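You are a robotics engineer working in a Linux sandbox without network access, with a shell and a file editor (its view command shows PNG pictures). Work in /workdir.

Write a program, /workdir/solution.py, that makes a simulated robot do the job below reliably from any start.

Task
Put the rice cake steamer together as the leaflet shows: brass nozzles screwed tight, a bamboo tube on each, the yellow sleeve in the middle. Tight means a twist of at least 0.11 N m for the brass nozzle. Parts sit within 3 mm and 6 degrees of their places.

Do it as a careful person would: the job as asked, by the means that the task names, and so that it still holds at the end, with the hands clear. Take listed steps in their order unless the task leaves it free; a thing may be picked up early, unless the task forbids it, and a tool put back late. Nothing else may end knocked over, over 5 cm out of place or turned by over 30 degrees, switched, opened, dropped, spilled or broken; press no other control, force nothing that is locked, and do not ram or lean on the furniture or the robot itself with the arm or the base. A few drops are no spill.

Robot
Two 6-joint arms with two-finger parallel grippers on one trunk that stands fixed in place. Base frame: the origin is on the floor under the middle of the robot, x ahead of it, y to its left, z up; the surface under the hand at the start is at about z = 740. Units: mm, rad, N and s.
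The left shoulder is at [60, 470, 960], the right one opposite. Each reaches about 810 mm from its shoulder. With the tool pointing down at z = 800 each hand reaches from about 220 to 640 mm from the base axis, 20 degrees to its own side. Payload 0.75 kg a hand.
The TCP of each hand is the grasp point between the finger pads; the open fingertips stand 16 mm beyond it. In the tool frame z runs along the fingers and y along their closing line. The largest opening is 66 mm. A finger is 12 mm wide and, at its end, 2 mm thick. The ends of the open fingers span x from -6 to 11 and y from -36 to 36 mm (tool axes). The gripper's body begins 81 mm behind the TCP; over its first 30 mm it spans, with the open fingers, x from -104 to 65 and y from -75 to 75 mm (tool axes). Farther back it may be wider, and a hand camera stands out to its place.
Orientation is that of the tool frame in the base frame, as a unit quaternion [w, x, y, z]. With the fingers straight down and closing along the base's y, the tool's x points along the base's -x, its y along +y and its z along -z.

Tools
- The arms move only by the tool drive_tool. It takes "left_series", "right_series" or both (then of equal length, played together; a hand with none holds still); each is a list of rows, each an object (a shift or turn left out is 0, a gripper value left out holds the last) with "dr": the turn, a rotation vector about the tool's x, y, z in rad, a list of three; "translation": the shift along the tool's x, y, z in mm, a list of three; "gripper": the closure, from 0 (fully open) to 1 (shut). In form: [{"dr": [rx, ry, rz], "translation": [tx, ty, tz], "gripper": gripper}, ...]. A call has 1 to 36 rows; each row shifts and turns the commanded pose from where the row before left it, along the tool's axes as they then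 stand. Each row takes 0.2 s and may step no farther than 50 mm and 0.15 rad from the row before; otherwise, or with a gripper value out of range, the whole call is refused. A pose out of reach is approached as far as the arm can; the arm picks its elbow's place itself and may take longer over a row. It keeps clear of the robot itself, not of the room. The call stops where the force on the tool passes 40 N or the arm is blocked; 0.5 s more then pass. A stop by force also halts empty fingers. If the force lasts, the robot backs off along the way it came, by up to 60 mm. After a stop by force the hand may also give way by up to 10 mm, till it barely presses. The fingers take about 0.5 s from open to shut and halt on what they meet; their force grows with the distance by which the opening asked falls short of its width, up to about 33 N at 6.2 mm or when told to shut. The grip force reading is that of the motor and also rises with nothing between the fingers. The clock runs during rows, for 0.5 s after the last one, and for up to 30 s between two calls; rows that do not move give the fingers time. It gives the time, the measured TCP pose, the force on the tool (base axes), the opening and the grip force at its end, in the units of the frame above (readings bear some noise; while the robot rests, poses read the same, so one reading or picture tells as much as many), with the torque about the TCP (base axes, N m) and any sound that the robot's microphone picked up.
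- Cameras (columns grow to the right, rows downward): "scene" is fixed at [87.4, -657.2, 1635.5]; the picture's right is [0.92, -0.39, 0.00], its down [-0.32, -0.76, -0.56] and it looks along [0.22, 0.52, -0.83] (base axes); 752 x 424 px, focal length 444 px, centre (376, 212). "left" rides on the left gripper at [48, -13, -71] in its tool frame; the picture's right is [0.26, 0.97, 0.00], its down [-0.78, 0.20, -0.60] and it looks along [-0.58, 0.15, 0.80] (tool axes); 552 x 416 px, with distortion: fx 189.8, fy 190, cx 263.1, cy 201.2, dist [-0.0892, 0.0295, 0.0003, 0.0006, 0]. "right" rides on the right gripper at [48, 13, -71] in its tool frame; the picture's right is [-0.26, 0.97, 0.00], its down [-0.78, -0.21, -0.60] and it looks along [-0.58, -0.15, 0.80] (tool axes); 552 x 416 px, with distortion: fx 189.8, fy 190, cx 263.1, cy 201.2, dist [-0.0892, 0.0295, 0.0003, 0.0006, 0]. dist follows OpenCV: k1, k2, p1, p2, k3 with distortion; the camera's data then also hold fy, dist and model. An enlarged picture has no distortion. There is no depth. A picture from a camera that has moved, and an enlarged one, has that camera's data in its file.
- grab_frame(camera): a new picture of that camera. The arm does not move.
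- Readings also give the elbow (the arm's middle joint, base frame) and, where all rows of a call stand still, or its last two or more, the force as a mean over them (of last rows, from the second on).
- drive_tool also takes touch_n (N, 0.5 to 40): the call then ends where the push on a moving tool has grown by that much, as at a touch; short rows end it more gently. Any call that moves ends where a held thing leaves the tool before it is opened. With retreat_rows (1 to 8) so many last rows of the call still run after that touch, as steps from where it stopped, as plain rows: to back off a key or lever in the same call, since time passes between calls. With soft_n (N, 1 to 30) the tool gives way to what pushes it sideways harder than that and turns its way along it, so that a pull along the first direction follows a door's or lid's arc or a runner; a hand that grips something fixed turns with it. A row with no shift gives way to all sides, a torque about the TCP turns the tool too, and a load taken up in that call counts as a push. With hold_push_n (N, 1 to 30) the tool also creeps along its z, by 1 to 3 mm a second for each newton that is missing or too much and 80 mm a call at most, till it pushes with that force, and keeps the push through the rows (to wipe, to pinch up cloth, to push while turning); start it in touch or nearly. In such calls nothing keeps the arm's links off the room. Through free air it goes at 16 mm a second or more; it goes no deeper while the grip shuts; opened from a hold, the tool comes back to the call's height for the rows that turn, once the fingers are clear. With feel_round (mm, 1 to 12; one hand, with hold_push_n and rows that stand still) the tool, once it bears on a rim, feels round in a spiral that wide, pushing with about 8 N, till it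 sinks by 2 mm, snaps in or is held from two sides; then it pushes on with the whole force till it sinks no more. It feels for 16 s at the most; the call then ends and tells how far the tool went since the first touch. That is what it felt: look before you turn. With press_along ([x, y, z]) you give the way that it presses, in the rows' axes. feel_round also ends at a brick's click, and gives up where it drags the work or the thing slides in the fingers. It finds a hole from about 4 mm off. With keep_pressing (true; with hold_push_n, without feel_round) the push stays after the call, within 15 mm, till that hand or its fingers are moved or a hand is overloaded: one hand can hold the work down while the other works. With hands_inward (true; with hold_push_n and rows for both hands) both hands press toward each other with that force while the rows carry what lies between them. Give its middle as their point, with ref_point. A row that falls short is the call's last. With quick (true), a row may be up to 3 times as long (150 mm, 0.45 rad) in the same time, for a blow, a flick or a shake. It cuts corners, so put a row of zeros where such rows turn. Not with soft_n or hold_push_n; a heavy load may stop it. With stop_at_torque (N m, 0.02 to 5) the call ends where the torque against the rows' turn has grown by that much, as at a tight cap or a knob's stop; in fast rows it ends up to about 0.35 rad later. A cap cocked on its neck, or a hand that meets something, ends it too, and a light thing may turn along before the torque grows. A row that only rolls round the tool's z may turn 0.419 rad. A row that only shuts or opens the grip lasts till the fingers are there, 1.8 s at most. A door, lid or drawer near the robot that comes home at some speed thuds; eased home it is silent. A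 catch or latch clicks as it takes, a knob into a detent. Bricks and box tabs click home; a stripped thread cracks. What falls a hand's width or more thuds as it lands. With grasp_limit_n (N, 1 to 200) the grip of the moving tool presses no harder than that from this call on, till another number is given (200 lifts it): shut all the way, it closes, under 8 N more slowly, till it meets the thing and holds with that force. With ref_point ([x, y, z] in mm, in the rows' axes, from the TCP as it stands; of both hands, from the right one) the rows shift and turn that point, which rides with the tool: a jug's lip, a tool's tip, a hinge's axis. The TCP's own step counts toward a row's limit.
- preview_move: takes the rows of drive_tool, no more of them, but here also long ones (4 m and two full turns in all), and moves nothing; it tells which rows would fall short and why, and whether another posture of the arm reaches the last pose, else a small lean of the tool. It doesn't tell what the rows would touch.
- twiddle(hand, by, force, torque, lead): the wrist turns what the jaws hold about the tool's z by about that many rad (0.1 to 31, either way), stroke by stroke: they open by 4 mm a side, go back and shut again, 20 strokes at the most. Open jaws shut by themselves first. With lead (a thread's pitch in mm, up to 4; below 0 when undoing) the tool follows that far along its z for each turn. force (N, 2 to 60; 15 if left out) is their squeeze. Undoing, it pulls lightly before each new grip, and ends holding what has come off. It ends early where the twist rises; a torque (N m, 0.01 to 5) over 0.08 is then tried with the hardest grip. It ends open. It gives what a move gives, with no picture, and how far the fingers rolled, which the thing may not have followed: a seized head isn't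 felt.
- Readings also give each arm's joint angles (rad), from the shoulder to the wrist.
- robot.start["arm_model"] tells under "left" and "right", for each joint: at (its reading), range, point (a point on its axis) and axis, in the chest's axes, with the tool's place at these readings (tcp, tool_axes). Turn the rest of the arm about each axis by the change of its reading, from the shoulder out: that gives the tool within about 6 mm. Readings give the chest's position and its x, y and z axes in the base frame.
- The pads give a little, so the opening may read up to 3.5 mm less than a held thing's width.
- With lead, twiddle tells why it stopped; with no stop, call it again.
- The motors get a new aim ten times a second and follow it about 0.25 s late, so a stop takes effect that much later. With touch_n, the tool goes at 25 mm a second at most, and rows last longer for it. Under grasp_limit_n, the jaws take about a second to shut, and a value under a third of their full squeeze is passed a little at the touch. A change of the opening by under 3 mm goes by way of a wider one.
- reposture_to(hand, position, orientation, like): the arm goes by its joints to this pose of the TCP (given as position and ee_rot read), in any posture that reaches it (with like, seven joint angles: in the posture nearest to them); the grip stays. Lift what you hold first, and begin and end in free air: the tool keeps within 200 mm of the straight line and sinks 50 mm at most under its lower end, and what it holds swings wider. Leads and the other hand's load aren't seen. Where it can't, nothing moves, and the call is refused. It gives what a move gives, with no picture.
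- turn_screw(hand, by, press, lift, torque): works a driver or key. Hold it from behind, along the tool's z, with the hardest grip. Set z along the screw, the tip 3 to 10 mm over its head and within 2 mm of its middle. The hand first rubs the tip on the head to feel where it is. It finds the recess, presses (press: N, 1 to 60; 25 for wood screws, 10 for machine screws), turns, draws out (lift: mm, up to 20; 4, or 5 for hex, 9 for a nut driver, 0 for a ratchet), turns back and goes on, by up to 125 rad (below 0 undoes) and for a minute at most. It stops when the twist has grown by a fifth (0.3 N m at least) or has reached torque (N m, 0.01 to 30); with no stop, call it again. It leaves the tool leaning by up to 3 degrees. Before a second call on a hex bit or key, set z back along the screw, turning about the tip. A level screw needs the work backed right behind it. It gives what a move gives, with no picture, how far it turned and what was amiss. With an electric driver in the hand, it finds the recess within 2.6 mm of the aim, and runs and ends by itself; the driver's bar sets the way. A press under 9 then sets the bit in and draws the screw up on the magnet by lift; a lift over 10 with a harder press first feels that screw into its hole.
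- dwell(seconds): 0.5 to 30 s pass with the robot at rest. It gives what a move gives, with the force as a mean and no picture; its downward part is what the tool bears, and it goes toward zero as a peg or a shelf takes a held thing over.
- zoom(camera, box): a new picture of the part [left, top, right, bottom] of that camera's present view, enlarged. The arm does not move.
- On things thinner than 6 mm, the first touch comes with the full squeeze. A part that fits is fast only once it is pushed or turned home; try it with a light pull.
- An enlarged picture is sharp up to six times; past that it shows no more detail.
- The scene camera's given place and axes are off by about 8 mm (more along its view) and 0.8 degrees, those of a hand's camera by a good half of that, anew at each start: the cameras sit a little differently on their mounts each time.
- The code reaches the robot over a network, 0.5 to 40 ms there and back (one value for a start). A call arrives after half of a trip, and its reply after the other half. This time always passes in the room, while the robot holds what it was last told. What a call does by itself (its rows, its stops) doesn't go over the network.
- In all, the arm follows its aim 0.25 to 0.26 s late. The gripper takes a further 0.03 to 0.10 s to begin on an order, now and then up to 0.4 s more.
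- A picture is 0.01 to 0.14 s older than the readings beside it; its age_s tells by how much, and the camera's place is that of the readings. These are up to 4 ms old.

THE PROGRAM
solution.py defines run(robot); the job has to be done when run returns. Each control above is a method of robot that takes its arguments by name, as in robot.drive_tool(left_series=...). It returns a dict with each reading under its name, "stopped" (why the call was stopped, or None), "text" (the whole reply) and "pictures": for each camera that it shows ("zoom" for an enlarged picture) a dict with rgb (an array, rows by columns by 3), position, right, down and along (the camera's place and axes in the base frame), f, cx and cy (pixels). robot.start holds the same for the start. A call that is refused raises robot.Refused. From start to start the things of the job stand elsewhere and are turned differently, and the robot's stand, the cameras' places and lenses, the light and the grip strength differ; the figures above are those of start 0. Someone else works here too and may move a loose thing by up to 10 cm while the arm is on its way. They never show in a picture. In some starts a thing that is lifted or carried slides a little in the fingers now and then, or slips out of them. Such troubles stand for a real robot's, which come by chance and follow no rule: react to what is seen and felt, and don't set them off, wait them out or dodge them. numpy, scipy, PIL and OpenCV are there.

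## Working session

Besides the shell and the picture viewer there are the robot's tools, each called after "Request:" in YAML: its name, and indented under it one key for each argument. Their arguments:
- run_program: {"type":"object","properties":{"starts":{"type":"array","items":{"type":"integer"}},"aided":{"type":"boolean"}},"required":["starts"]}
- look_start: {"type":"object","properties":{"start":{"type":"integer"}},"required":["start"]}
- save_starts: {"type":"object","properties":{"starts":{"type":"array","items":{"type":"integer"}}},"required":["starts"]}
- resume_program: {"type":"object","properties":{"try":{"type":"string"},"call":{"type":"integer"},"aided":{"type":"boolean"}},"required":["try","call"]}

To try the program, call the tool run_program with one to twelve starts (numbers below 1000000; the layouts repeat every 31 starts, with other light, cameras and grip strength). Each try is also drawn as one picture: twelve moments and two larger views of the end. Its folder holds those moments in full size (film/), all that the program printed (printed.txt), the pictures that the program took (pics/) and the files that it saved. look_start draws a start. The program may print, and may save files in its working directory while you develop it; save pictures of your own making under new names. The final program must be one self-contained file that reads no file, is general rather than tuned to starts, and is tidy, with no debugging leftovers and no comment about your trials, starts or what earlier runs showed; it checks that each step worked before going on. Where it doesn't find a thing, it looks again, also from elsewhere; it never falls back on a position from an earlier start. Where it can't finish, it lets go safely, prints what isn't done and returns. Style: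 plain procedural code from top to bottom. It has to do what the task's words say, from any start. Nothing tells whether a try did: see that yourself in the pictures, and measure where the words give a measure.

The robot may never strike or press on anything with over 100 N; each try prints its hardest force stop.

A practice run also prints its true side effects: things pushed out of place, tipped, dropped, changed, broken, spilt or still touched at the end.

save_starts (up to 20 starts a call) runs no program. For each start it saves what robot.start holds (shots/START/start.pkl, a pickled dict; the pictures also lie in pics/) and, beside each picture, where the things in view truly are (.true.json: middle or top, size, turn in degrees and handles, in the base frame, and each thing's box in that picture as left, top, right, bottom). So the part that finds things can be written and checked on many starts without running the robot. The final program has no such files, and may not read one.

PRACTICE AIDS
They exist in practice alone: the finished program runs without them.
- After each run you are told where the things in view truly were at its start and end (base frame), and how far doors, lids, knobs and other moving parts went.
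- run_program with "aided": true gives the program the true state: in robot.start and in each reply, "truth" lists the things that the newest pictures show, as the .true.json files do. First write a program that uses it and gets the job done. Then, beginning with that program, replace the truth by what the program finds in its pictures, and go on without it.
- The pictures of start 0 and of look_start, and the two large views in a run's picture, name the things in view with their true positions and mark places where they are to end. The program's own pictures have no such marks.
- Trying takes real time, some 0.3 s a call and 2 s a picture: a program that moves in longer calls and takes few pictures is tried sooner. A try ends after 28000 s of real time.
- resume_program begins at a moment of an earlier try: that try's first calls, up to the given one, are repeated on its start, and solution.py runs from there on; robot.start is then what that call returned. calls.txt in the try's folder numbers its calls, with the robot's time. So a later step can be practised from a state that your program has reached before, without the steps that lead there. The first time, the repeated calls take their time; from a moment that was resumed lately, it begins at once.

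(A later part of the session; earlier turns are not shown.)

```bash
cd /workdir && ls && wc -l src/*.py dev.py && cat par.sh par2.sh build.sh tr.sh
```

```text
a.txt
b.txt
build.sh
col.pkl
dev.py
dims.py
e1.py
e2.py
ed.py
exp.py
jba.py
m.png
m0.png
m1.png
mont.py
off.py
old
par.sh
par2.sh
pics
rl.py
runs
shots
solution.py
src
start0
sv0.pkl
sv1.pkl
sv11.pkl
sv14.pkl
sv15.pkl
sv2.pkl
sv4.pkl
sv5.pkl
sv6.pkl
sv7.pkl
sv8.pkl
sv9.pkl
t_cal.py
t_calls.py
t_ck.py
t_col.py
t_d.py
t_dim2.py
t_dim3.py
t_find.py
t_foot.py
t_j.py
t_lay.py
t_lidchk.py
t_lidhist.py
t_lv.py
t_n.py
t_plan.py
t_probe.py
t_resurvey.py
t_tab.py
t_views.py
tr.sh
w0.pkl
w1.pkl
w11.pkl
w14.pkl
w15.pkl
w2.pkl
w4.pkl
w5.pkl
w6.pkl
w7.pkl
w8.pkl
w9.pkl
x_probe.py
x_twist.py
xlib.py
  136 src/a_core.py
  125 src/b_move.py
  210 src/c_see.py
  196 src/d_calib.py
  135 src/e_parts.py
  289 src/f_find.py
  123 src/g_room.py
  265 src/h_plan.py
  258 src/i_act.py
  234 src/j_main.py
  105 dev.py
 2076 total
export OMP_NUM_THREADS=1 OPENBLAS_NUM_THREADS=1 OPENCV_FOR_THREADS_NUM=1
python $1 0 1 2 4 5 6 > a.txt 2>&1 & python $1 7 8 9 11 14 15 > b.txt 2>&1; wait; cat a.txt b.txt
export OMP_NUM_THREADS=1 OPENBLAS_NUM_THREADS=1 OPENCV_FOR_THREADS_NUM=1
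python $1 0 1 2 3 4 5 6 7 > a.txt 2>&1 & python $1 8 9 10 11 12 13 14 15 > b.txt 2>&1; wait; cat a.txt b.txt
cd /workdir; cat src/*.py dev.py > solution.py
if [ -n "$1" ]; then sed -i "s/^RESUME=None/RESUME=('$1',$2)/" solution.py; fi
python -m pyflakes solution.py 2>/dev/null | head
# tr.sh run_start from to : compact trace
awk -v a=$2 -v b=$3 '$1>=a && $1<=b' runs/$1/trace.txt | grep -vE "stroke|gripped True| (free|disc|undo|do) |^[0-9]+ [0-9]+s     " | sed -E 's/^([0-9]+) [0-9]+s +/\1 /; s/(brass|bamboo) //g; s/ +/ /g; s/\[ /[/g; s/ \]/]/g; s/z\[-?0\. -?0\.\] //g; s/(yaw-?[0-9]+)\.[0-9]/\1/g; s/, /,/g; s/ cpu [0-9]+//; s/putting the //' | cut -c1-170
```

```bash
cd /workdir && cat src/a_core.py src/b_move.py
```

```text
"""Puts the rice cake steamer together: lid, three screwed nozzles, three tubes, three sleeves.

The hand cameras first calibrate the arms and find the parts. Every part is measured again just
before it is gripped, while it is held, and after it is let go. Lengths are in mm, angles in rad.
"""
from types import SimpleNamespace as Bag

import cv2
import numpy as np
from scipy.spatial.transform import Rotation

S = Bag()  # the robot, its last reply, and what is known of the arms and of the things
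X, Y, Z = np.eye(3)


class Trouble(Exception):
    """A step didn't go as it should."""


# ---------------------------------------------------------------- poses, as 4 x 4 matrices or arrays of them

def unit(v):
    return v / np.linalg.norm(v, axis=-1, keepdims=True)


def length(v):
    return np.linalg.norm(v, axis=-1)


def at(p):
    p = np.asarray(p, float)
    T = np.zeros(p.shape[:-1] + (4, 4)) + np.eye(4)
    T[..., :3, 3] = p
    return T


def about(axis, angle):
    """A turn about X, Y or Z."""
    k = int(np.argmax(axis))
    i, j = (k + 1) % 3, (k + 2) % 3
    T = np.zeros(np.shape(angle) + (4, 4)) + np.eye(4)
    T[..., i, i] = T[..., j, j] = np.cos(angle)
    T[..., j, i], T[..., i, j] = np.sin(angle), -np.sin(angle)
    return T


def frame(R, p):
    T = at(p)
    T[..., :3, :3] = R
    return T


def turn(vector):
    return cv2.Rodrigues(np.asarray(vector, float))[0]


def turn_vector(R):
    return Rotation.from_matrix(R).as_rotvec()


def place(T):
    return T[..., :3, 3]


def apply(T, points):
    return points @ np.swapaxes(T[..., :3, :3], -1, -2) + (place(T) if T.ndim == 2 else place(T)[..., None, :])


def inverse(T):
    return np.linalg.inv(T)


def between(A, B, share):
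    R = A[:3, :3] @ turn(share * turn_vector(A[:3, :3].T @ B[:3, :3]))
    return frame(R, place(A) + share * (place(B) - place(A)))


def gap(A, B):
    """The distance and the angle between two poses."""
    return length(place(A) - place(B)), length(turn_vector(A[:3, :3].T @ B[:3, :3]))


def tilt_of(T):
    return np.arccos(np.clip(T[..., 2, 2], -1, 1))


def yaw_of(T):
    return np.arctan2(T[..., 1, 0], T[..., 0, 0])


def pointing(p, heading=0.0, lean=0.0):
    """A tool pose with the fingers down, leaning toward the heading; the camera looks that way too."""
    return at(p) @ about(Z, heading) @ about(Y, np.pi - np.asarray(lean))


def grid(*axes):
    return np.stack(np.meshgrid(*axes, indexing="ij"), -1).reshape(-1, len(axes)).astype(float)


# ---------------------------------------------------------------- the arms

SIDE = {"left": 1, "right": -1}
ELBOW_OFFSET, UPPER_ARM, FOREARM, HAND, WIDEST = 59.55, 300.0, 300.0, 199.7, 66.0
JOINT_LOW = np.array([-2.2, -1.5, 0.42, -2.7, 0.22, -2.95])
JOINT_HIGH = np.array([2.2, 1.17, 2.7, 2.7, 2.1, 2.95])


def shoulder(hand):
    return np.array([60.0, SIDE[hand] * 470.0, 960.0])


def forward(hand, q):
    s, q = -SIDE[hand], np.moveaxis(q, -1, 0)
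    elbow = at(shoulder(hand)) @ about(Z, s * q[0]) @ about(Y, q[1]) @ at([ELBOW_OFFSET, 0, UPPER_ARM])
    wrist = elbow @ about(Y, q[2]) @ at(FOREARM * Z)
    return wrist @ about(Z, s * q[3]) @ about(Y, q[4]) @ about(Z, s * q[5]) @ at(HAND * Z)


def backward(hand, T):
    """The joint angles of tool poses; NaN where the arm is too short."""
    s, w = -SIDE[hand], place(T) - HAND * T[..., :3, 2] - shoulder(hand)
    upper, span = np.hypot(ELBOW_OFFSET, UPPER_ARM), length(w)
    span = np.where((span > 100) & (span < upper + FOREARM), span, np.nan)
    waist, slope = np.arctan2(w[..., 1], w[..., 0]), np.arctan2(length(w[..., :2]), w[..., 2])
    first = slope - np.arccos((upper**2 + span**2 - FOREARM**2) / (2 * upper * span))
    first -= np.arctan2(ELBOW_OFFSET, UPPER_ARM)
    second = slope + np.arccos((FOREARM**2 + span**2 - upper**2) / (2 * FOREARM * span))
    M = about(Y, -second) @ about(Z, -waist) @ T
    return np.stack([s * waist, first, second - first, s * np.arctan2(M[..., 1, 2], M[..., 0, 2]),
                     tilt_of(M), s * np.arctan2(M[..., 2, 1], -M[..., 2, 0])], -1)


def slack(hand, q):
    """How far true joint angles are from the nearest limit; below 0 if out of reach."""
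    q = q - S.arm[hand].offsets
    return np.nan_to_num(np.minimum(q - JOINT_LOW, JOINT_HIGH - q).min(-1), nan=-1)


# ---------------------------------------------------------------- moving the soft arms

JOINT_BAND = np.array([0.0013, 0.0105, 0.0033, 0.003, 0.0015, 0.0015])  # half of the friction's dead band
JOINT_STILL = np.array([0.0005, 0.0007, 0.001, 0.004, 0.004, 0.006])


def read_pose(hand):
    w, x, y, z = S.reply[hand + "_ee_rot"]
    return frame(Rotation.from_quat([x, y, z, w]).as_matrix(), S.reply[hand + "_position"])


def motors(hand):
    """The motors' angles, refined by the finer reading of the tool's pose."""
    coarse = np.array(S.reply[hand + "_joint angles"])[[0, 1, 3, 4, 5, 6]]
    fine = backward(hand, read_pose(hand))
    return fine if np.abs(fine - coarse).max() < 0.02 else coarse


def joints(hand):
    return motors(hand) + S.arm[hand].offsets


def tool(hand):
    """Where the tool truly is."""
    return forward(hand, joints(hand))


def opening(hand):
    return S.reply[hand + "_opening"]


def forget_aim(hand):
    """At the start and after a stop, the robot's aim lies where the arm stands."""
    arm = S.arm[hand]
    arm.aim, arm.sag, arm.way = motors(hand), np.zeros(6), np.zeros(6)


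def send(hand, rows, **options):
    for k in range(0, len(rows), 36):
        S.reply = S.robot.drive_tool(**{hand + "_series": rows[k:k + 36]}, **options)
        if S.reply["stopped"] or "out of reach" in S.reply["text"]:
            forget_aim(hand)
            raise Trouble(f"the {hand} arm " + ("was stopped" if S.reply["stopped"] else "fell short"))


def drive(hand, path):
    """Drive through true joint angles. Each joint's aim leads by its sag and by its friction band."""
    arm = S.arm[hand]
    if np.isnan(path).any() or slack(hand, path).min() < min(-0.06, slack(hand, joints(hand)) - 0.02):
        raise Trouble(f"a pose is out of the {hand} arm's reach")
    last = turned = motors(hand)
    aim, way, lead, rows = arm.aim, arm.way, arm.aim - last, []
    for q in path - arm.offsets:
        moving = np.abs(q - last) > JOINT_STILL
        flips = moving & (np.sign(q - last) != way)
        way = np.where(moving, np.sign(q - last), way)
        lead = np.where(flips, arm.sag + way * JOINT_BAND, lead)
        turned, last = np.where(flips, last, turned), np.where(moving, q, last)
        A, B = forward(hand, aim), forward(hand, last + lead)
        far, angle = gap(A, B)
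        n = int(max(far / 48, angle / 0.145)) + 1
        for k in range(n):
            step = inverse(between(A, B, k / n)) @ between(A, B, (k + 1) / n)
            rows.append({"translation": place(step).tolist(), "dr": turn_vector(step[:3, :3]).tolist()})
        aim = last + lead
    send(hand, rows + [{}])
    q = motors(hand)
    if np.abs(aim - q).max() > 0.25:
        forget_aim(hand)
        raise Trouble(f"the {hand} arm didn't get where it was sent")
    arm.sag = np.where((q - turned) * way > 0.003, aim - q - way * JOINT_BAND, arm.sag)
    arm.aim, arm.way = aim, way


def step_to(hand, T):
    drive(hand, backward(hand, T[None]))


def eased(rows):
    """Shares of a way, one for each row, that begin and end gently."""
    n = max(1, int(np.ceil(rows)))
    steps = np.ones(n) if n < 3 else np.r_[0.3, 0.7, np.ones(n - 2), 0.7, 0.3]
    return np.cumsum(steps) / steps.sum()


def line(hand, T, speed=80):
    """Move straight to a pose."""
    A = tool(hand)
    far, angle = gap(A, T)
    drive(hand, backward(hand, np.array([between(A, T, s) for s in eased(max(far, 300 * angle) / (0.2 * speed))])))


def rise(hand, height, speed=80):
    line(hand, at(height * Z) @ tool(hand), speed)


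def settle(hand, T, point=np.zeros(3), within=0.6, axes=(1, 1, 1)):
    """Correct what the soft joints leave over, till a point of the tool's frame is where T has it along these axes."""
    for _ in range(6):
        A = tool(hand)
        miss, askew = (apply(T, point) - apply(A, point)) * axes, all(axes) and gap(A, T)[1] > 0.015
        if length(miss * [1, 1, 0.5]) < within and not askew:
            return
        step_to(hand, T if askew else at(0.9 * miss) @ A)


def roll(hand, angle, push=0.0):
    """Turn the last joint alone, and follow along the tool's z."""
    arm, n = S.arm[hand], int(abs(angle) / 0.41) + 1
    send(hand, [{"dr": [0, 0, float(angle / n)], "translation": [0, 0, float(push / n)]}] * n + [{}])
    arm.aim = backward(hand, forward(hand, arm.aim) @ at(push * Z) @ about(Z, angle))
    arm.way[5] = np.sign(-SIDE[hand] * angle) or arm.way[5]


def jaws(hand, width):
    send(hand, [{"gripper": float(1 - min(width, WIDEST) / WIDEST)}])


def swing_path(hand, a, b, speed=180):
    """Joint angles from a to b, one set for each row."""
    tips = place(forward(hand, a + np.linspace(0, 1, 7)[:, None] * (b - a)))
    rows = max(length(np.diff(tips, axis=0)).sum() / (0.2 * speed), np.abs(b - a).max() / (0.2 * speed / 270))
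    return a + eased(rows)[:, None] * (b - a)
```

```bash
cd /workdir && cat src/c_see.py src/d_calib.py
```

```text
# ---------------------------------------------------------------- pictures, outlines and fits

def make_view(picture, camera, width):
    """A picture with its camera's true pose and its colour gradients."""
    rgb = picture["rgb"]
    soft = np.log(cv2.GaussianBlur(rgb.astype(np.float32), (0, 0), 0.8) + 30)
    gx, gy = (cv2.Sobel(soft, cv2.CV_32F, a, 1 - a, scale=2500).astype(np.int16) for a in (1, 0))
    k1, k2, p1, p2 = np.array(picture.get("dist", np.zeros(5)), float)[:4]
    grain = np.percentile(length(gx[::3, ::3]), 30)
    return Bag(rgb=rgb, gx=gx, gy=gy, width=width, camera=camera, lens=(k1, k2, p1, p2),
               f=np.array([picture["f"], picture.get("fy", picture["f"])]),
               centre=np.array([picture["cx"], picture["cy"]]), faint=max(240, 3.5 * grain),
               usable=np.ones(rgb.shape[:2], bool))


def project(view, points):
    """Pixels and depths of points. What lies outside of the lens's field gets a pixel off the picture."""
    v = (points - place(view.camera)) @ view.camera[:3, :3]
    depth = np.maximum(v[..., 2], 1e-3)
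    x, y = np.clip(v[..., 0] / depth, -2.3, 2.3), np.clip(v[..., 1] / depth, -2.3, 2.3)
    k1, k2, p1, p2 = view.lens
    r = x * x + y * y
    bulge = 1 + r * (k1 + k2 * r)
    pixels = np.stack([x * bulge + 2 * p1 * x * y + p2 * (r + 2 * x * x),
                       y * bulge + p1 * (r + 2 * y * y) + 2 * p2 * x * y], -1)
    return pixels * view.f + view.centre, depth


def lookup(image, pixels, outside=0):
    u, v = np.rint(pixels[..., 0]).astype(int), np.rint(pixels[..., 1]).astype(int)
    inside = (u >= 2) & (v >= 2) & (u < image.shape[1] - 2) & (v < image.shape[0] - 2)
    values = image[np.where(inside, v, 0), np.where(inside, u, 0)]
    values[~inside] = outside
    return values


def loop(half_x, half_y, radius, z, x=0.0, y=0.0, spacing=2.5):
    """Points and tangents round a level rectangle with round corners."""
    a = np.linspace(0, 2 * np.pi, max(24, 4 * int(np.pi * radius / spacing / 2)), endpoint=False) + 0.01
    c, s = np.cos(a), np.sin(a)
    parts = [np.c_[x + np.sign(c) * (half_x - radius) + radius * c,
                   y + np.sign(s) * (half_y - radius) + radius * s, z + 0 * a, -s, c, 0 * a]]
    for sign in (1, -1):
        if half_x > radius:
            parts.append(stroke([x - half_x + radius, y + sign * half_y, z], [x + half_x - radius, y + sign * half_y, z], 4))
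        if half_y > radius:
            parts.append(stroke([x + sign * half_x, y - half_y + radius, z], [x + sign * half_x, y + half_y - radius, z], 4))
    return np.vstack(parts)


def ring(radius, z, x=0.0, y=0.0):
    return loop(radius, radius, radius, z, x, y)


def stroke(a, b, spacing=2.5):
    a, b = np.array(a, float), np.array(b, float)
    n = max(2, int(length(b - a) / spacing))
    return np.c_[a + (b - a) * ((np.arange(n)[:, None] + 0.5) / n), np.tile(unit(b - a), (n, 1))]


def shape(lines=(), rods=(), blocks=(), slabs=()):
    """Edges (lines), upright cylinders (x, y, radius, foot, top) and boxes (low, high corner).

    Rods and blocks show their silhouettes and hide what is behind them; slabs only hide."""
    return Bag(lines=list(lines), rods=list(rods), blocks=list(blocks), slabs=list(slabs))


def inside(form, points):
    """Which points lie in the form's solids."""
    out = np.zeros(len(points), bool)
    for low, high in form.blocks + form.slabs:
        out |= ((points > low) & (points < high)).all(1)
    for x, y, radius, foot, top in form.rods:
        out |= (length(points[:, :2] - [x, y]) < radius) & (points[:, 2] > foot) & (points[:, 2] < top)
    return out


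def hidden(form, eye, points):
    """Which points the form's solids hide from the eye; all in the form's frame."""
    d = points - eye
    d = np.where(np.abs(d) < 1e-9, 1e-9, d)
    out = np.zeros(len(points), bool)
    for low, high in form.blocks + form.slabs:
        a, b = (np.add(low, 0.3) - eye) / d, (np.subtract(high, 0.3) - eye) / d
        near, far = np.minimum(a, b).max(1), np.maximum(a, b).min(1)
        out |= (near < far) & (near < 1) & (far > 0)
    for x, y, radius, foot, top in form.rods:
        e = eye[:2] - [x, y]
        flat = (d[:, :2] ** 2).sum(1)
        mid = -(d[:, :2] @ e) / flat
        half = np.sqrt(np.maximum(mid**2 - (e @ e - (radius - 0.3) ** 2) / flat, 0))
        a, b = (foot + 0.3 - eye[2]) / d[:, 2], (top - 0.3 - eye[2]) / d[:, 2]
        near, far = np.maximum(mid - half, np.minimum(a, b)), np.minimum(mid + half, np.maximum(a, b))
        out |= (near < far) & (near < 1) & (far > 0)
    return out


def outline(form, eye):
    """Points and tangents of the edges that an eye sees; all in the form's frame."""
    parts = list(form.lines)
    for x, y, radius, foot, top in form.rods:
        e = eye[:2] - [x, y]
        if length(e) > radius + 1:
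            for sign in (1, -1):
                a = np.arctan2(e[1], e[0]) + sign * np.arccos(radius / length(e))
                p = [x + radius * np.cos(a), y + radius * np.sin(a)]
                parts.append(stroke([*p, foot], [*p, top], 3.5))
    for low, high in form.blocks:
        faces = [(low, np.less(eye, low)), (high, np.greater(eye, high))]
        for k in range(3):
            i, j = (k + 1) % 3, (k + 2) % 3
            for at_i, shows_i in faces:
                for at_j, shows_j in faces:
                    if shows_i[i] != shows_j[j]:
                        a, b = np.zeros(3), np.zeros(3)
                        a[[i, j, k]], b[[i, j, k]] = (at_i[i], at_j[j], low[k] + 1), (at_i[i], at_j[j], high[k] - 1)
                        parts.append(stroke(a, b))
    edges = np.vstack(parts)
    return edges[~hidden(form, eye, edges[:, :3])]


def visible_edges(view, form, T, others):
    eye = place(view.camera)
    edges = outline(form, apply(inverse(T), eye))
    points, tangents = apply(T, edges[:, :3]), edges[:, 3:] @ T[:3, :3].T
    shown = lookup(view.usable, project(view, points)[0], False)
    for other in others:
        back = inverse(other.pose)
        shown &= ~hidden(other.form, apply(back, eye), apply(back, points))
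    return points[shown], tangents[shown]


def match_edges(view, points, tangents, reach):
    """For each point: how far the picture's edge lies beside it (mm), how clear it is, and
    how that distance changes as the point moves."""
    pixels, depth = project(view, points)
    slope = np.stack([project(view, points + 0.1 * e)[0] - pixels for e in np.eye(3)], -1) / 0.1
    along = unit(np.einsum("nij,nj->ni", slope, tangents) + 1e-9)
    across = np.c_[-along[:, 1], along[:, 0]]
    pull = np.einsum("ni,nij->nj", across, slope)
    scale = length(pull)
    span = np.maximum(reach * scale, 1.6)
    steps = np.arange(-np.ceil(min(span.max(), 60)) - 1, np.ceil(min(span.max(), 60)) + 1.1, 0.7)
    steps -= steps.mean()
    probes = (pixels[:, None] + steps[:, None] * across[:, None]).astype(np.float32)
    gx, gy = (cv2.remap(g, probes, None, cv2.INTER_LINEAR) for g in (view.gx, view.gy))
    a, b = across[:, :1, None], across[:, 1:, None]
    crossing = length(gx * a + gy * b)
    strength = (crossing - 1.5 * length(gy * a - gx * b)) * lookup(view.usable, probes, False)
    left, mid, right = crossing[:, :-2], crossing[:, 1:-1], crossing[:, 2:]
    strength, steps = strength[:, 1:-1], steps[1:-1]
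    peaks = (mid >= left) & (mid > right) & (strength > 0.5 * view.faint)
    clear = strength / (np.abs(strength) + view.faint)
    merit = peaks * clear * np.exp(-0.7 * (steps / span[:, None]) ** 2) * (np.abs(steps) <= span[:, None])
    n, best = np.arange(len(points)), merit.argmax(1)
    fine = 0.35 * (right - left)[n, best] / np.maximum((2 * mid - left - right)[n, best], 1e-9)
    found = merit[n, best] > 0
    return np.where(found, steps[best] + fine, 0) / scale, found * clear[n, best], pull / scale[:, None], scale


def robust_step(found, reach, firm, away):
    """A least-squares step that discounts stray edges, and the share of the edges that match after it.

    found has a row for each edge point: its distance, clearness and scale, and the distance's derivatives."""
    off, clear, scale, J = found[:, 0], found[:, 1], found[:, 2], found[:, 3:]
    spread, step = np.hypot(0.3, 0.4 / scale), np.zeros(len(away))
    for loose in (0.6 * reach, 0.4 * reach, 0.25 * reach, 0.25 * reach):
        w = clear / (1 + ((off - J @ step) / np.maximum(loose, spread)) ** 2) ** 2 / spread**2 / 6
        step = np.linalg.solve(J.T @ (J * w[:, None]) + firm, J.T @ (w * off) - firm @ away)
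    return step, np.mean(clear * np.exp(-0.5 * ((off - J @ step) / (1.3 * spread)) ** 2))


def fit(views, form, T, shift, tilt, reaches, others=()):
    """Move a pose till the form's outline lies on the pictures' edges. Gives it and the share that matches.

    shift (mm) and tilt (degrees) tell how far it may move along and about the base's axes."""
    first, firm, share = T, np.diag(1 / (np.r_[shift, np.radians(tilt)] + 1e-5) ** 2), 0.0
    for reach in reaches:
        found = []
        for view in views:
            points, tangents = visible_edges(view, form, T, others)
            if len(points) >= 15:
                off, clear, pull, scale = match_edges(view, points, tangents, reach)
                found.append(np.c_[off, clear, scale, pull, np.cross(points - place(T), pull)])
        if not found:
            return first, 0.0
        away = np.r_[place(T) - place(first), turn_vector(T[:3, :3] @ first[:3, :3].T)]
        step, share = robust_step(np.vstack(found), reach, firm, away)
        T = frame(turn(step[3:]) @ T[:3, :3], place(T) + step[:3])
    return T, share


def scan(views, form, poses, shifts, step, others=(), count=2):
    """The poses whose outlines lie best on the pictures' edges, each tried at all the shifts (step mm apart)."""
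    scores = np.zeros((len(poses), len(shifts)))
    for view in views:
        doubled = ((view.gx + np.complex64(1j) * view.gy) ** 2).sum(2)
        doubled *= view.usable / (np.abs(doubled) + np.float32(1.5 * view.faint) ** 2)
        blur = np.clip(0.35 * step * view.f[0] / project(view, place(poses[0]))[1], 0.7, 12)
        field = cv2.GaussianBlur(np.dstack([doubled.real, doubled.imag]), (0, 0), blur).view(np.complex64)[..., 0]
        field *= max(1, blur / 2)
        for score, T in zip(scores, poses):
            points, tangents = visible_edges(view, form, T, others)
            few = slice(0, None, len(points) // 70 + 1)
            along = (project(view, points[few] + 0.1 * tangents[few])[0] - project(view, points[few])[0]) @ [1, 1j]
            found = lookup(field, project(view, points[few] + shifts[:, None])[0])
            score -= (found * np.exp(-2j * np.angle(along))).real.sum(1) / (len(along) + 15)
    return [at(shifts[scores[k].argmax()]) @ poses[k] for k in np.argsort(-scores.max(1))[:count]]


# ---------------------------------------------------------------- where the cameras and the hands truly are

# One finger in the tool's axes, y counted from half of the opening: three edges, and solids that cover it.
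FINGER_EDGES = [[(-3.0, 0.3, 13), (-23.05, 6.0, -40)], [(7.9, 3.4, 13.3), (16.54, 22.44, -30)],
                [(-0.3, 0.05, 16), (5.9, 0.2, 16)]]
FINGER_HULLS = [[(-1.8, 0, 16), (7.4, 0.2, 16), (7.4, 2.2, 16), (16.5, 22.4, -30), (19, 7, -45), (-30, 7.5, -56),
                 (-20, 30, -45)],
                [(16.5, 8, -30), (20, 22, -33), (20, 44, -37), (24, 44, -48), (24, 8, -48), (-30, 7.5, -56),
                 (-30, 7, -85), (10, 7, -80), (10, 50, -75)]]
SPREAD = np.r_[np.radians([0.4, 0.7, 1.0, 2.5, 2.5, 2.5]), [0.4] * 3, np.radians([0.25] * 3)]  # joints, then mount


def given_pose(picture):
    axes = np.array([picture["right"], picture["down"], picture["along"]], float).T
    return frame(Rotation.from_matrix(axes).as_matrix(), picture["position"])


def finger_points(points, side, width):
    return (np.array(points, float) + [0, width / 2, 0]) * [1, side, 1]


def finger_edges(width):
    return [stroke(*finger_points(edge, side, width), 1.5) for side in (1, -1) for edge in FINGER_EDGES]


def mask_fingers(view, mount):
    seen_from_tool = Bag(**{**vars(view), "camera": mount})
    mask = np.zeros(view.usable.shape, np.uint8)
    for side in (1, -1):
        for hull in FINGER_HULLS:
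            corners = finger_points(hull, side, view.width)
            shares = np.linspace(0, 1, 5)[:, None, None, None]
            cloud = (corners + shares * (corners[:, None] - corners)).reshape(-1, 3)
            cv2.fillConvexPoly(mask, cv2.convexHull(np.rint(project(seen_from_tool, cloud)[0]).astype(np.int32)), 1)
    margin = 2 * int(view.f[0] / 70) + 1
    view.usable = cv2.dilate(mask, np.ones((margin, margin), np.uint8)) == 0


def camera_of(hand, angles):
    """The true pose of a hand's camera at these motor angles."""
    return forward(hand, angles + S.arm[hand].offsets) @ S.arm[hand].mount


def hand_view(hand, picture):
    """A picture's own pose tells the motors' angles more finely than the readings do."""
    angles = backward(hand, given_pose(picture) @ inverse(S.arm[hand].given_mount))
    angles = angles if np.abs(angles - picture["angles"]).max() < 0.03 else picture["angles"]
    view = make_view(picture, camera_of(hand, angles), picture["width"])
    view.hand, view.angles = hand, angles
    mask_fingers(view, S.arm[hand].mount)
    return view


def snapshot(hand, box=None):
    """A picture of a hand's camera, or of a part of its field, with the arm at rest."""
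    S.reply = S.robot.dwell(seconds=0.5)
    if box is None:
        picture = S.robot.grab_frame(camera=hand)["pictures"][hand]
    else:
        picture = S.robot.zoom(camera=hand, box=[int(side) for side in box])["pictures"]["zoom"]
    return {**picture, "angles": motors(hand), "width": opening(hand), "tool": read_pose(hand)}


def find_mount(hand, pictures):
    """Find the camera's pose on the hand from the open fingers: they alone stay put in all pictures."""
    arm, given = S.arm[hand], np.array([inverse(p["tool"]) @ given_pose(p) for p in pictures])
    arm.given_mount = nominal = frame(Rotation.from_matrix(given[:, :3, :3]).mean().as_matrix(), place(given).mean(0))
    steady = np.percentile(np.array([p["rgb"] for p in pictures]), 70, axis=0).astype(np.uint8)
    view = make_view({**pictures[0], "rgb": steady}, nominal, WIDEST)
    light = cv2.GaussianBlur(np.log(steady.mean(2, dtype=np.float32) + 20), (0, 0), 1.5)
    edges = finger_edges(WIDEST)
    inward = np.vstack([np.tile(d, (len(e), 1)) for e, d in zip(edges, [X, -X, -Z] * 2)])[::2] * 1.5
    points = np.vstack(edges)[::2, :3]
    across = np.arange(-14, 14.1, 1.0)
    best, offset = -np.inf, None
    for along in np.arange(-26, 26.1, 2.0):
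        shifts = grid(across, across, [along])[:, None] @ nominal[:3, :3].T
        outer, inner = (lookup(light, project(view, points + s * inward - shifts)[0]) for s in (-1, 1))
        contrast = (outer - inner).clip(-1, 0.8).mean(1)
        if contrast.max() > best:
            best, offset = contrast.max(), shifts[contrast.argmax(), 0]
    fingers = shape([e - np.r_[place(nominal) + offset, 0, 0, 0] for e in edges])
    T, share = fit([view], fingers, at(place(nominal)), (8, 8, 8), (0.35,) * 3, (3, 2, 1.5, 1, 0.7, 0.7))
    if share < 0.4:
        raise Trouble(f"the {hand} camera doesn't show its fingers clearly")
    arm.mount = arm.rough_mount = at(place(nominal) + offset) @ inverse(T) @ nominal


def rays(view, pixels):
    K = np.array([[view.f[0], 0, view.centre[0]], [0, view.f[1], view.centre[1]], [0, 0, 1]])
    flat = cv2.undistortPointsIter(np.array(pixels, float)[:, None], K, np.array(view.lens), None, None, (3, 40, 1e-9))
    return np.c_[flat[:, 0], np.ones(len(flat))]


def tie_points(views):
    """Spots that show in three or more views: rows of (spot, view, ray in the camera's axes)."""
    sift, matcher, found, root = cv2.SIFT_create(1500, contrastThreshold=0.01), cv2.BFMatcher(), [], {}
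    for view in views:
        free = cv2.erode(view.usable.astype(np.uint8), np.ones((7, 7), np.uint8))
        keys, looks = sift.detectAndCompute(cv2.cvtColor(view.rgb, cv2.COLOR_RGB2GRAY), free)
        looks = np.sqrt(looks / looks.sum(1, keepdims=True))
        found.append((rays(view, [k.pt for k in keys]), looks))

    def leader(key):
        while root.setdefault(key, key) != key:
            key = root[key]
        return key

    for i, a in enumerate(views):
        for j, b in enumerate(views[:i]):
            base = b.camera[:3, 3] - a.camera[:3, 3]
            if np.linalg.norm(base) > 400:
                continue
            pairs = np.array([(m.queryIdx, m.trainIdx) for m, n in matcher.knnMatch(found[i][1], found[j][1], k=2)
                              if m.distance < 0.78 * n.distance], int).reshape(-1, 2)
            u, v = found[i][0][pairs[:, 0]], found[j][0][pairs[:, 1]]
            fair = np.abs((unit(np.cross(base, u @ a.camera[:3, :3].T)) * unit(v @ b.camera[:3, :3].T)).sum(1)) < 0.25
            if fair.sum() < 12:
                continue
            agree = cv2.findEssentialMat(u[fair, :2], v[fair, :2], np.eye(3), cv2.RANSAC, 0.999, 0.9 / a.f[0])[1]
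            if agree is not None and agree.sum() >= 12:
                for m, n in pairs[fair][agree[:, 0] > 0]:
                    root[leader((i, m))] = leader((j, n))
    tracks = {}
    for key in list(root):
        tracks.setdefault(leader(key), []).append(key)
    tracks = [t for t in tracks.values() if len({i for i, _ in t}) == len(t) >= 3]
    return np.array([(k, i, *unit(found[i][0][m])) for k, track in enumerate(tracks) for i, m in track])


def triangulate(ties, cameras, weights):
    """The spots, and for each sighting its miss (rad) and its distance."""
    spot, T = ties[:, 0].astype(int), cameras[ties[:, 1].astype(int)]
    d = np.einsum("nij,nj->ni", T[:, :3, :3], ties[:, 2:])
    A = (np.eye(3) - d[:, :, None] * d[:, None, :]) * weights[:, None, None]
    rows = np.c_[A.reshape(-1, 9), np.einsum("nij,nj->ni", A, T[:, :3, 3])]
    sums = np.stack([np.bincount(spot, column) for column in rows.T], 1)
    spots = np.linalg.solve(sums[:, :9].reshape(-1, 3, 3) + 1e-9 * np.eye(3), sums[:, 9:, None])[..., 0]
    v = spots[spot] - T[:, :3, 3]
    return spots, np.cross(unit(v), d), np.linalg.norm(v, axis=1)


def assume(errors, views):
    """Take these errors of the joints and of the cameras' mounts, in units of SPREAD. Gives the views' cameras."""
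    for arm, e in zip(S.arm.values(), errors.reshape(2, -1) * SPREAD):
        arm.offsets, arm.mount = e[:6], at(e[6:9]) @ arm.rough_mount @ frame(turn(e[9:]), 0 * Z)
    for view in views:
        view.camera = camera_of(view.hand, view.angles)
    return np.array([view.camera for view in views])


def calibrate(views):
    """Find the errors that make all views agree. Gives them, how firm they are, and well-seen spots of the room."""
    ties = tie_points(views)
    if len(ties) < 150:
        raise Trouble("the pictures have too little in common to calibrate the arms")
    errors, trust, near = np.zeros(2 * len(SPREAD)), np.ones(len(ties)), 1.0
    for _ in range(14):
        spots, miss, distance = triangulate(ties, assume(errors, views), trust * near)
        miss = length(miss)
        trust, near = 1 / (1 + (miss / max(0.002, 1.5 * np.median(miss))) ** 2), (300 / distance.clip(100, 3000)) ** 2
        r = [(triangulate(ties, assume(errors + 1e-3 * e, views), trust * near)[1] * np.sqrt(trust)[:, None]).ravel()
             for e in np.vstack([0 * errors, np.eye(len(errors))])]
        J = (np.array(r[1:]) - r[0]).T / 1e-3 / 0.012
        firm = J.T @ J + np.eye(len(errors))
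        errors -= np.linalg.solve(firm, J.T @ r[0] / 0.012 + errors)
    assume(errors, views)
    return errors, firm, spots[np.bincount(ties[:, 0].astype(int), miss > 0.006) == 0]


def refine(views, things, errors, firm):
    """Improve the calibration, and the places of level things with it: their sizes and heights are known."""
    n, first = len(errors), errors
    for reach in (8, 6, 4, 3, 2, 1.5, 1.2, 1):
        nudged = np.array([assume(errors + 1e-3 * e, views) for e in np.eye(n)])
        motion = (nudged @ inverse(assume(errors, views)) - np.eye(4)) / 1e-3
        found = []
        for view, moves in zip(views, np.swapaxes(motion, 0, 1)):
            for k, thing in enumerate(things):
                if length(place(view.camera) - place(thing.pose)) > 400:
                    continue
                points, tangents = visible_edges(view, thing.form, thing.pose, but(thing, S.things))
                if len(points) >= 20:
                    off, clear, pull, scale = match_edges(view, points, tangents, reach)
                    own = np.zeros((len(points), len(things), 3))
                    own[:, k] = np.c_[pull[:, :2], np.cross(points - place(thing.pose), pull)[:, 2] / 100]
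                    found.append(np.c_[off, clear, scale, -(apply(moves, points) * pull).sum(2).T, own.reshape(len(off), -1)])
        held = np.eye(n + 3 * len(things)) / 25
        held[:n, :n] = firm
        step = robust_step(np.vstack(found), reach, held, np.r_[errors - first, np.zeros(3 * len(things))])[0]
        errors = errors + step[:n]
        for thing, (x, y, yaw) in zip(things, step[n:].reshape(-1, 3)):
            thing.pose = at([x, y, 0]) @ thing.pose @ about(Z, yaw / 100)
    assume(errors, views)
```

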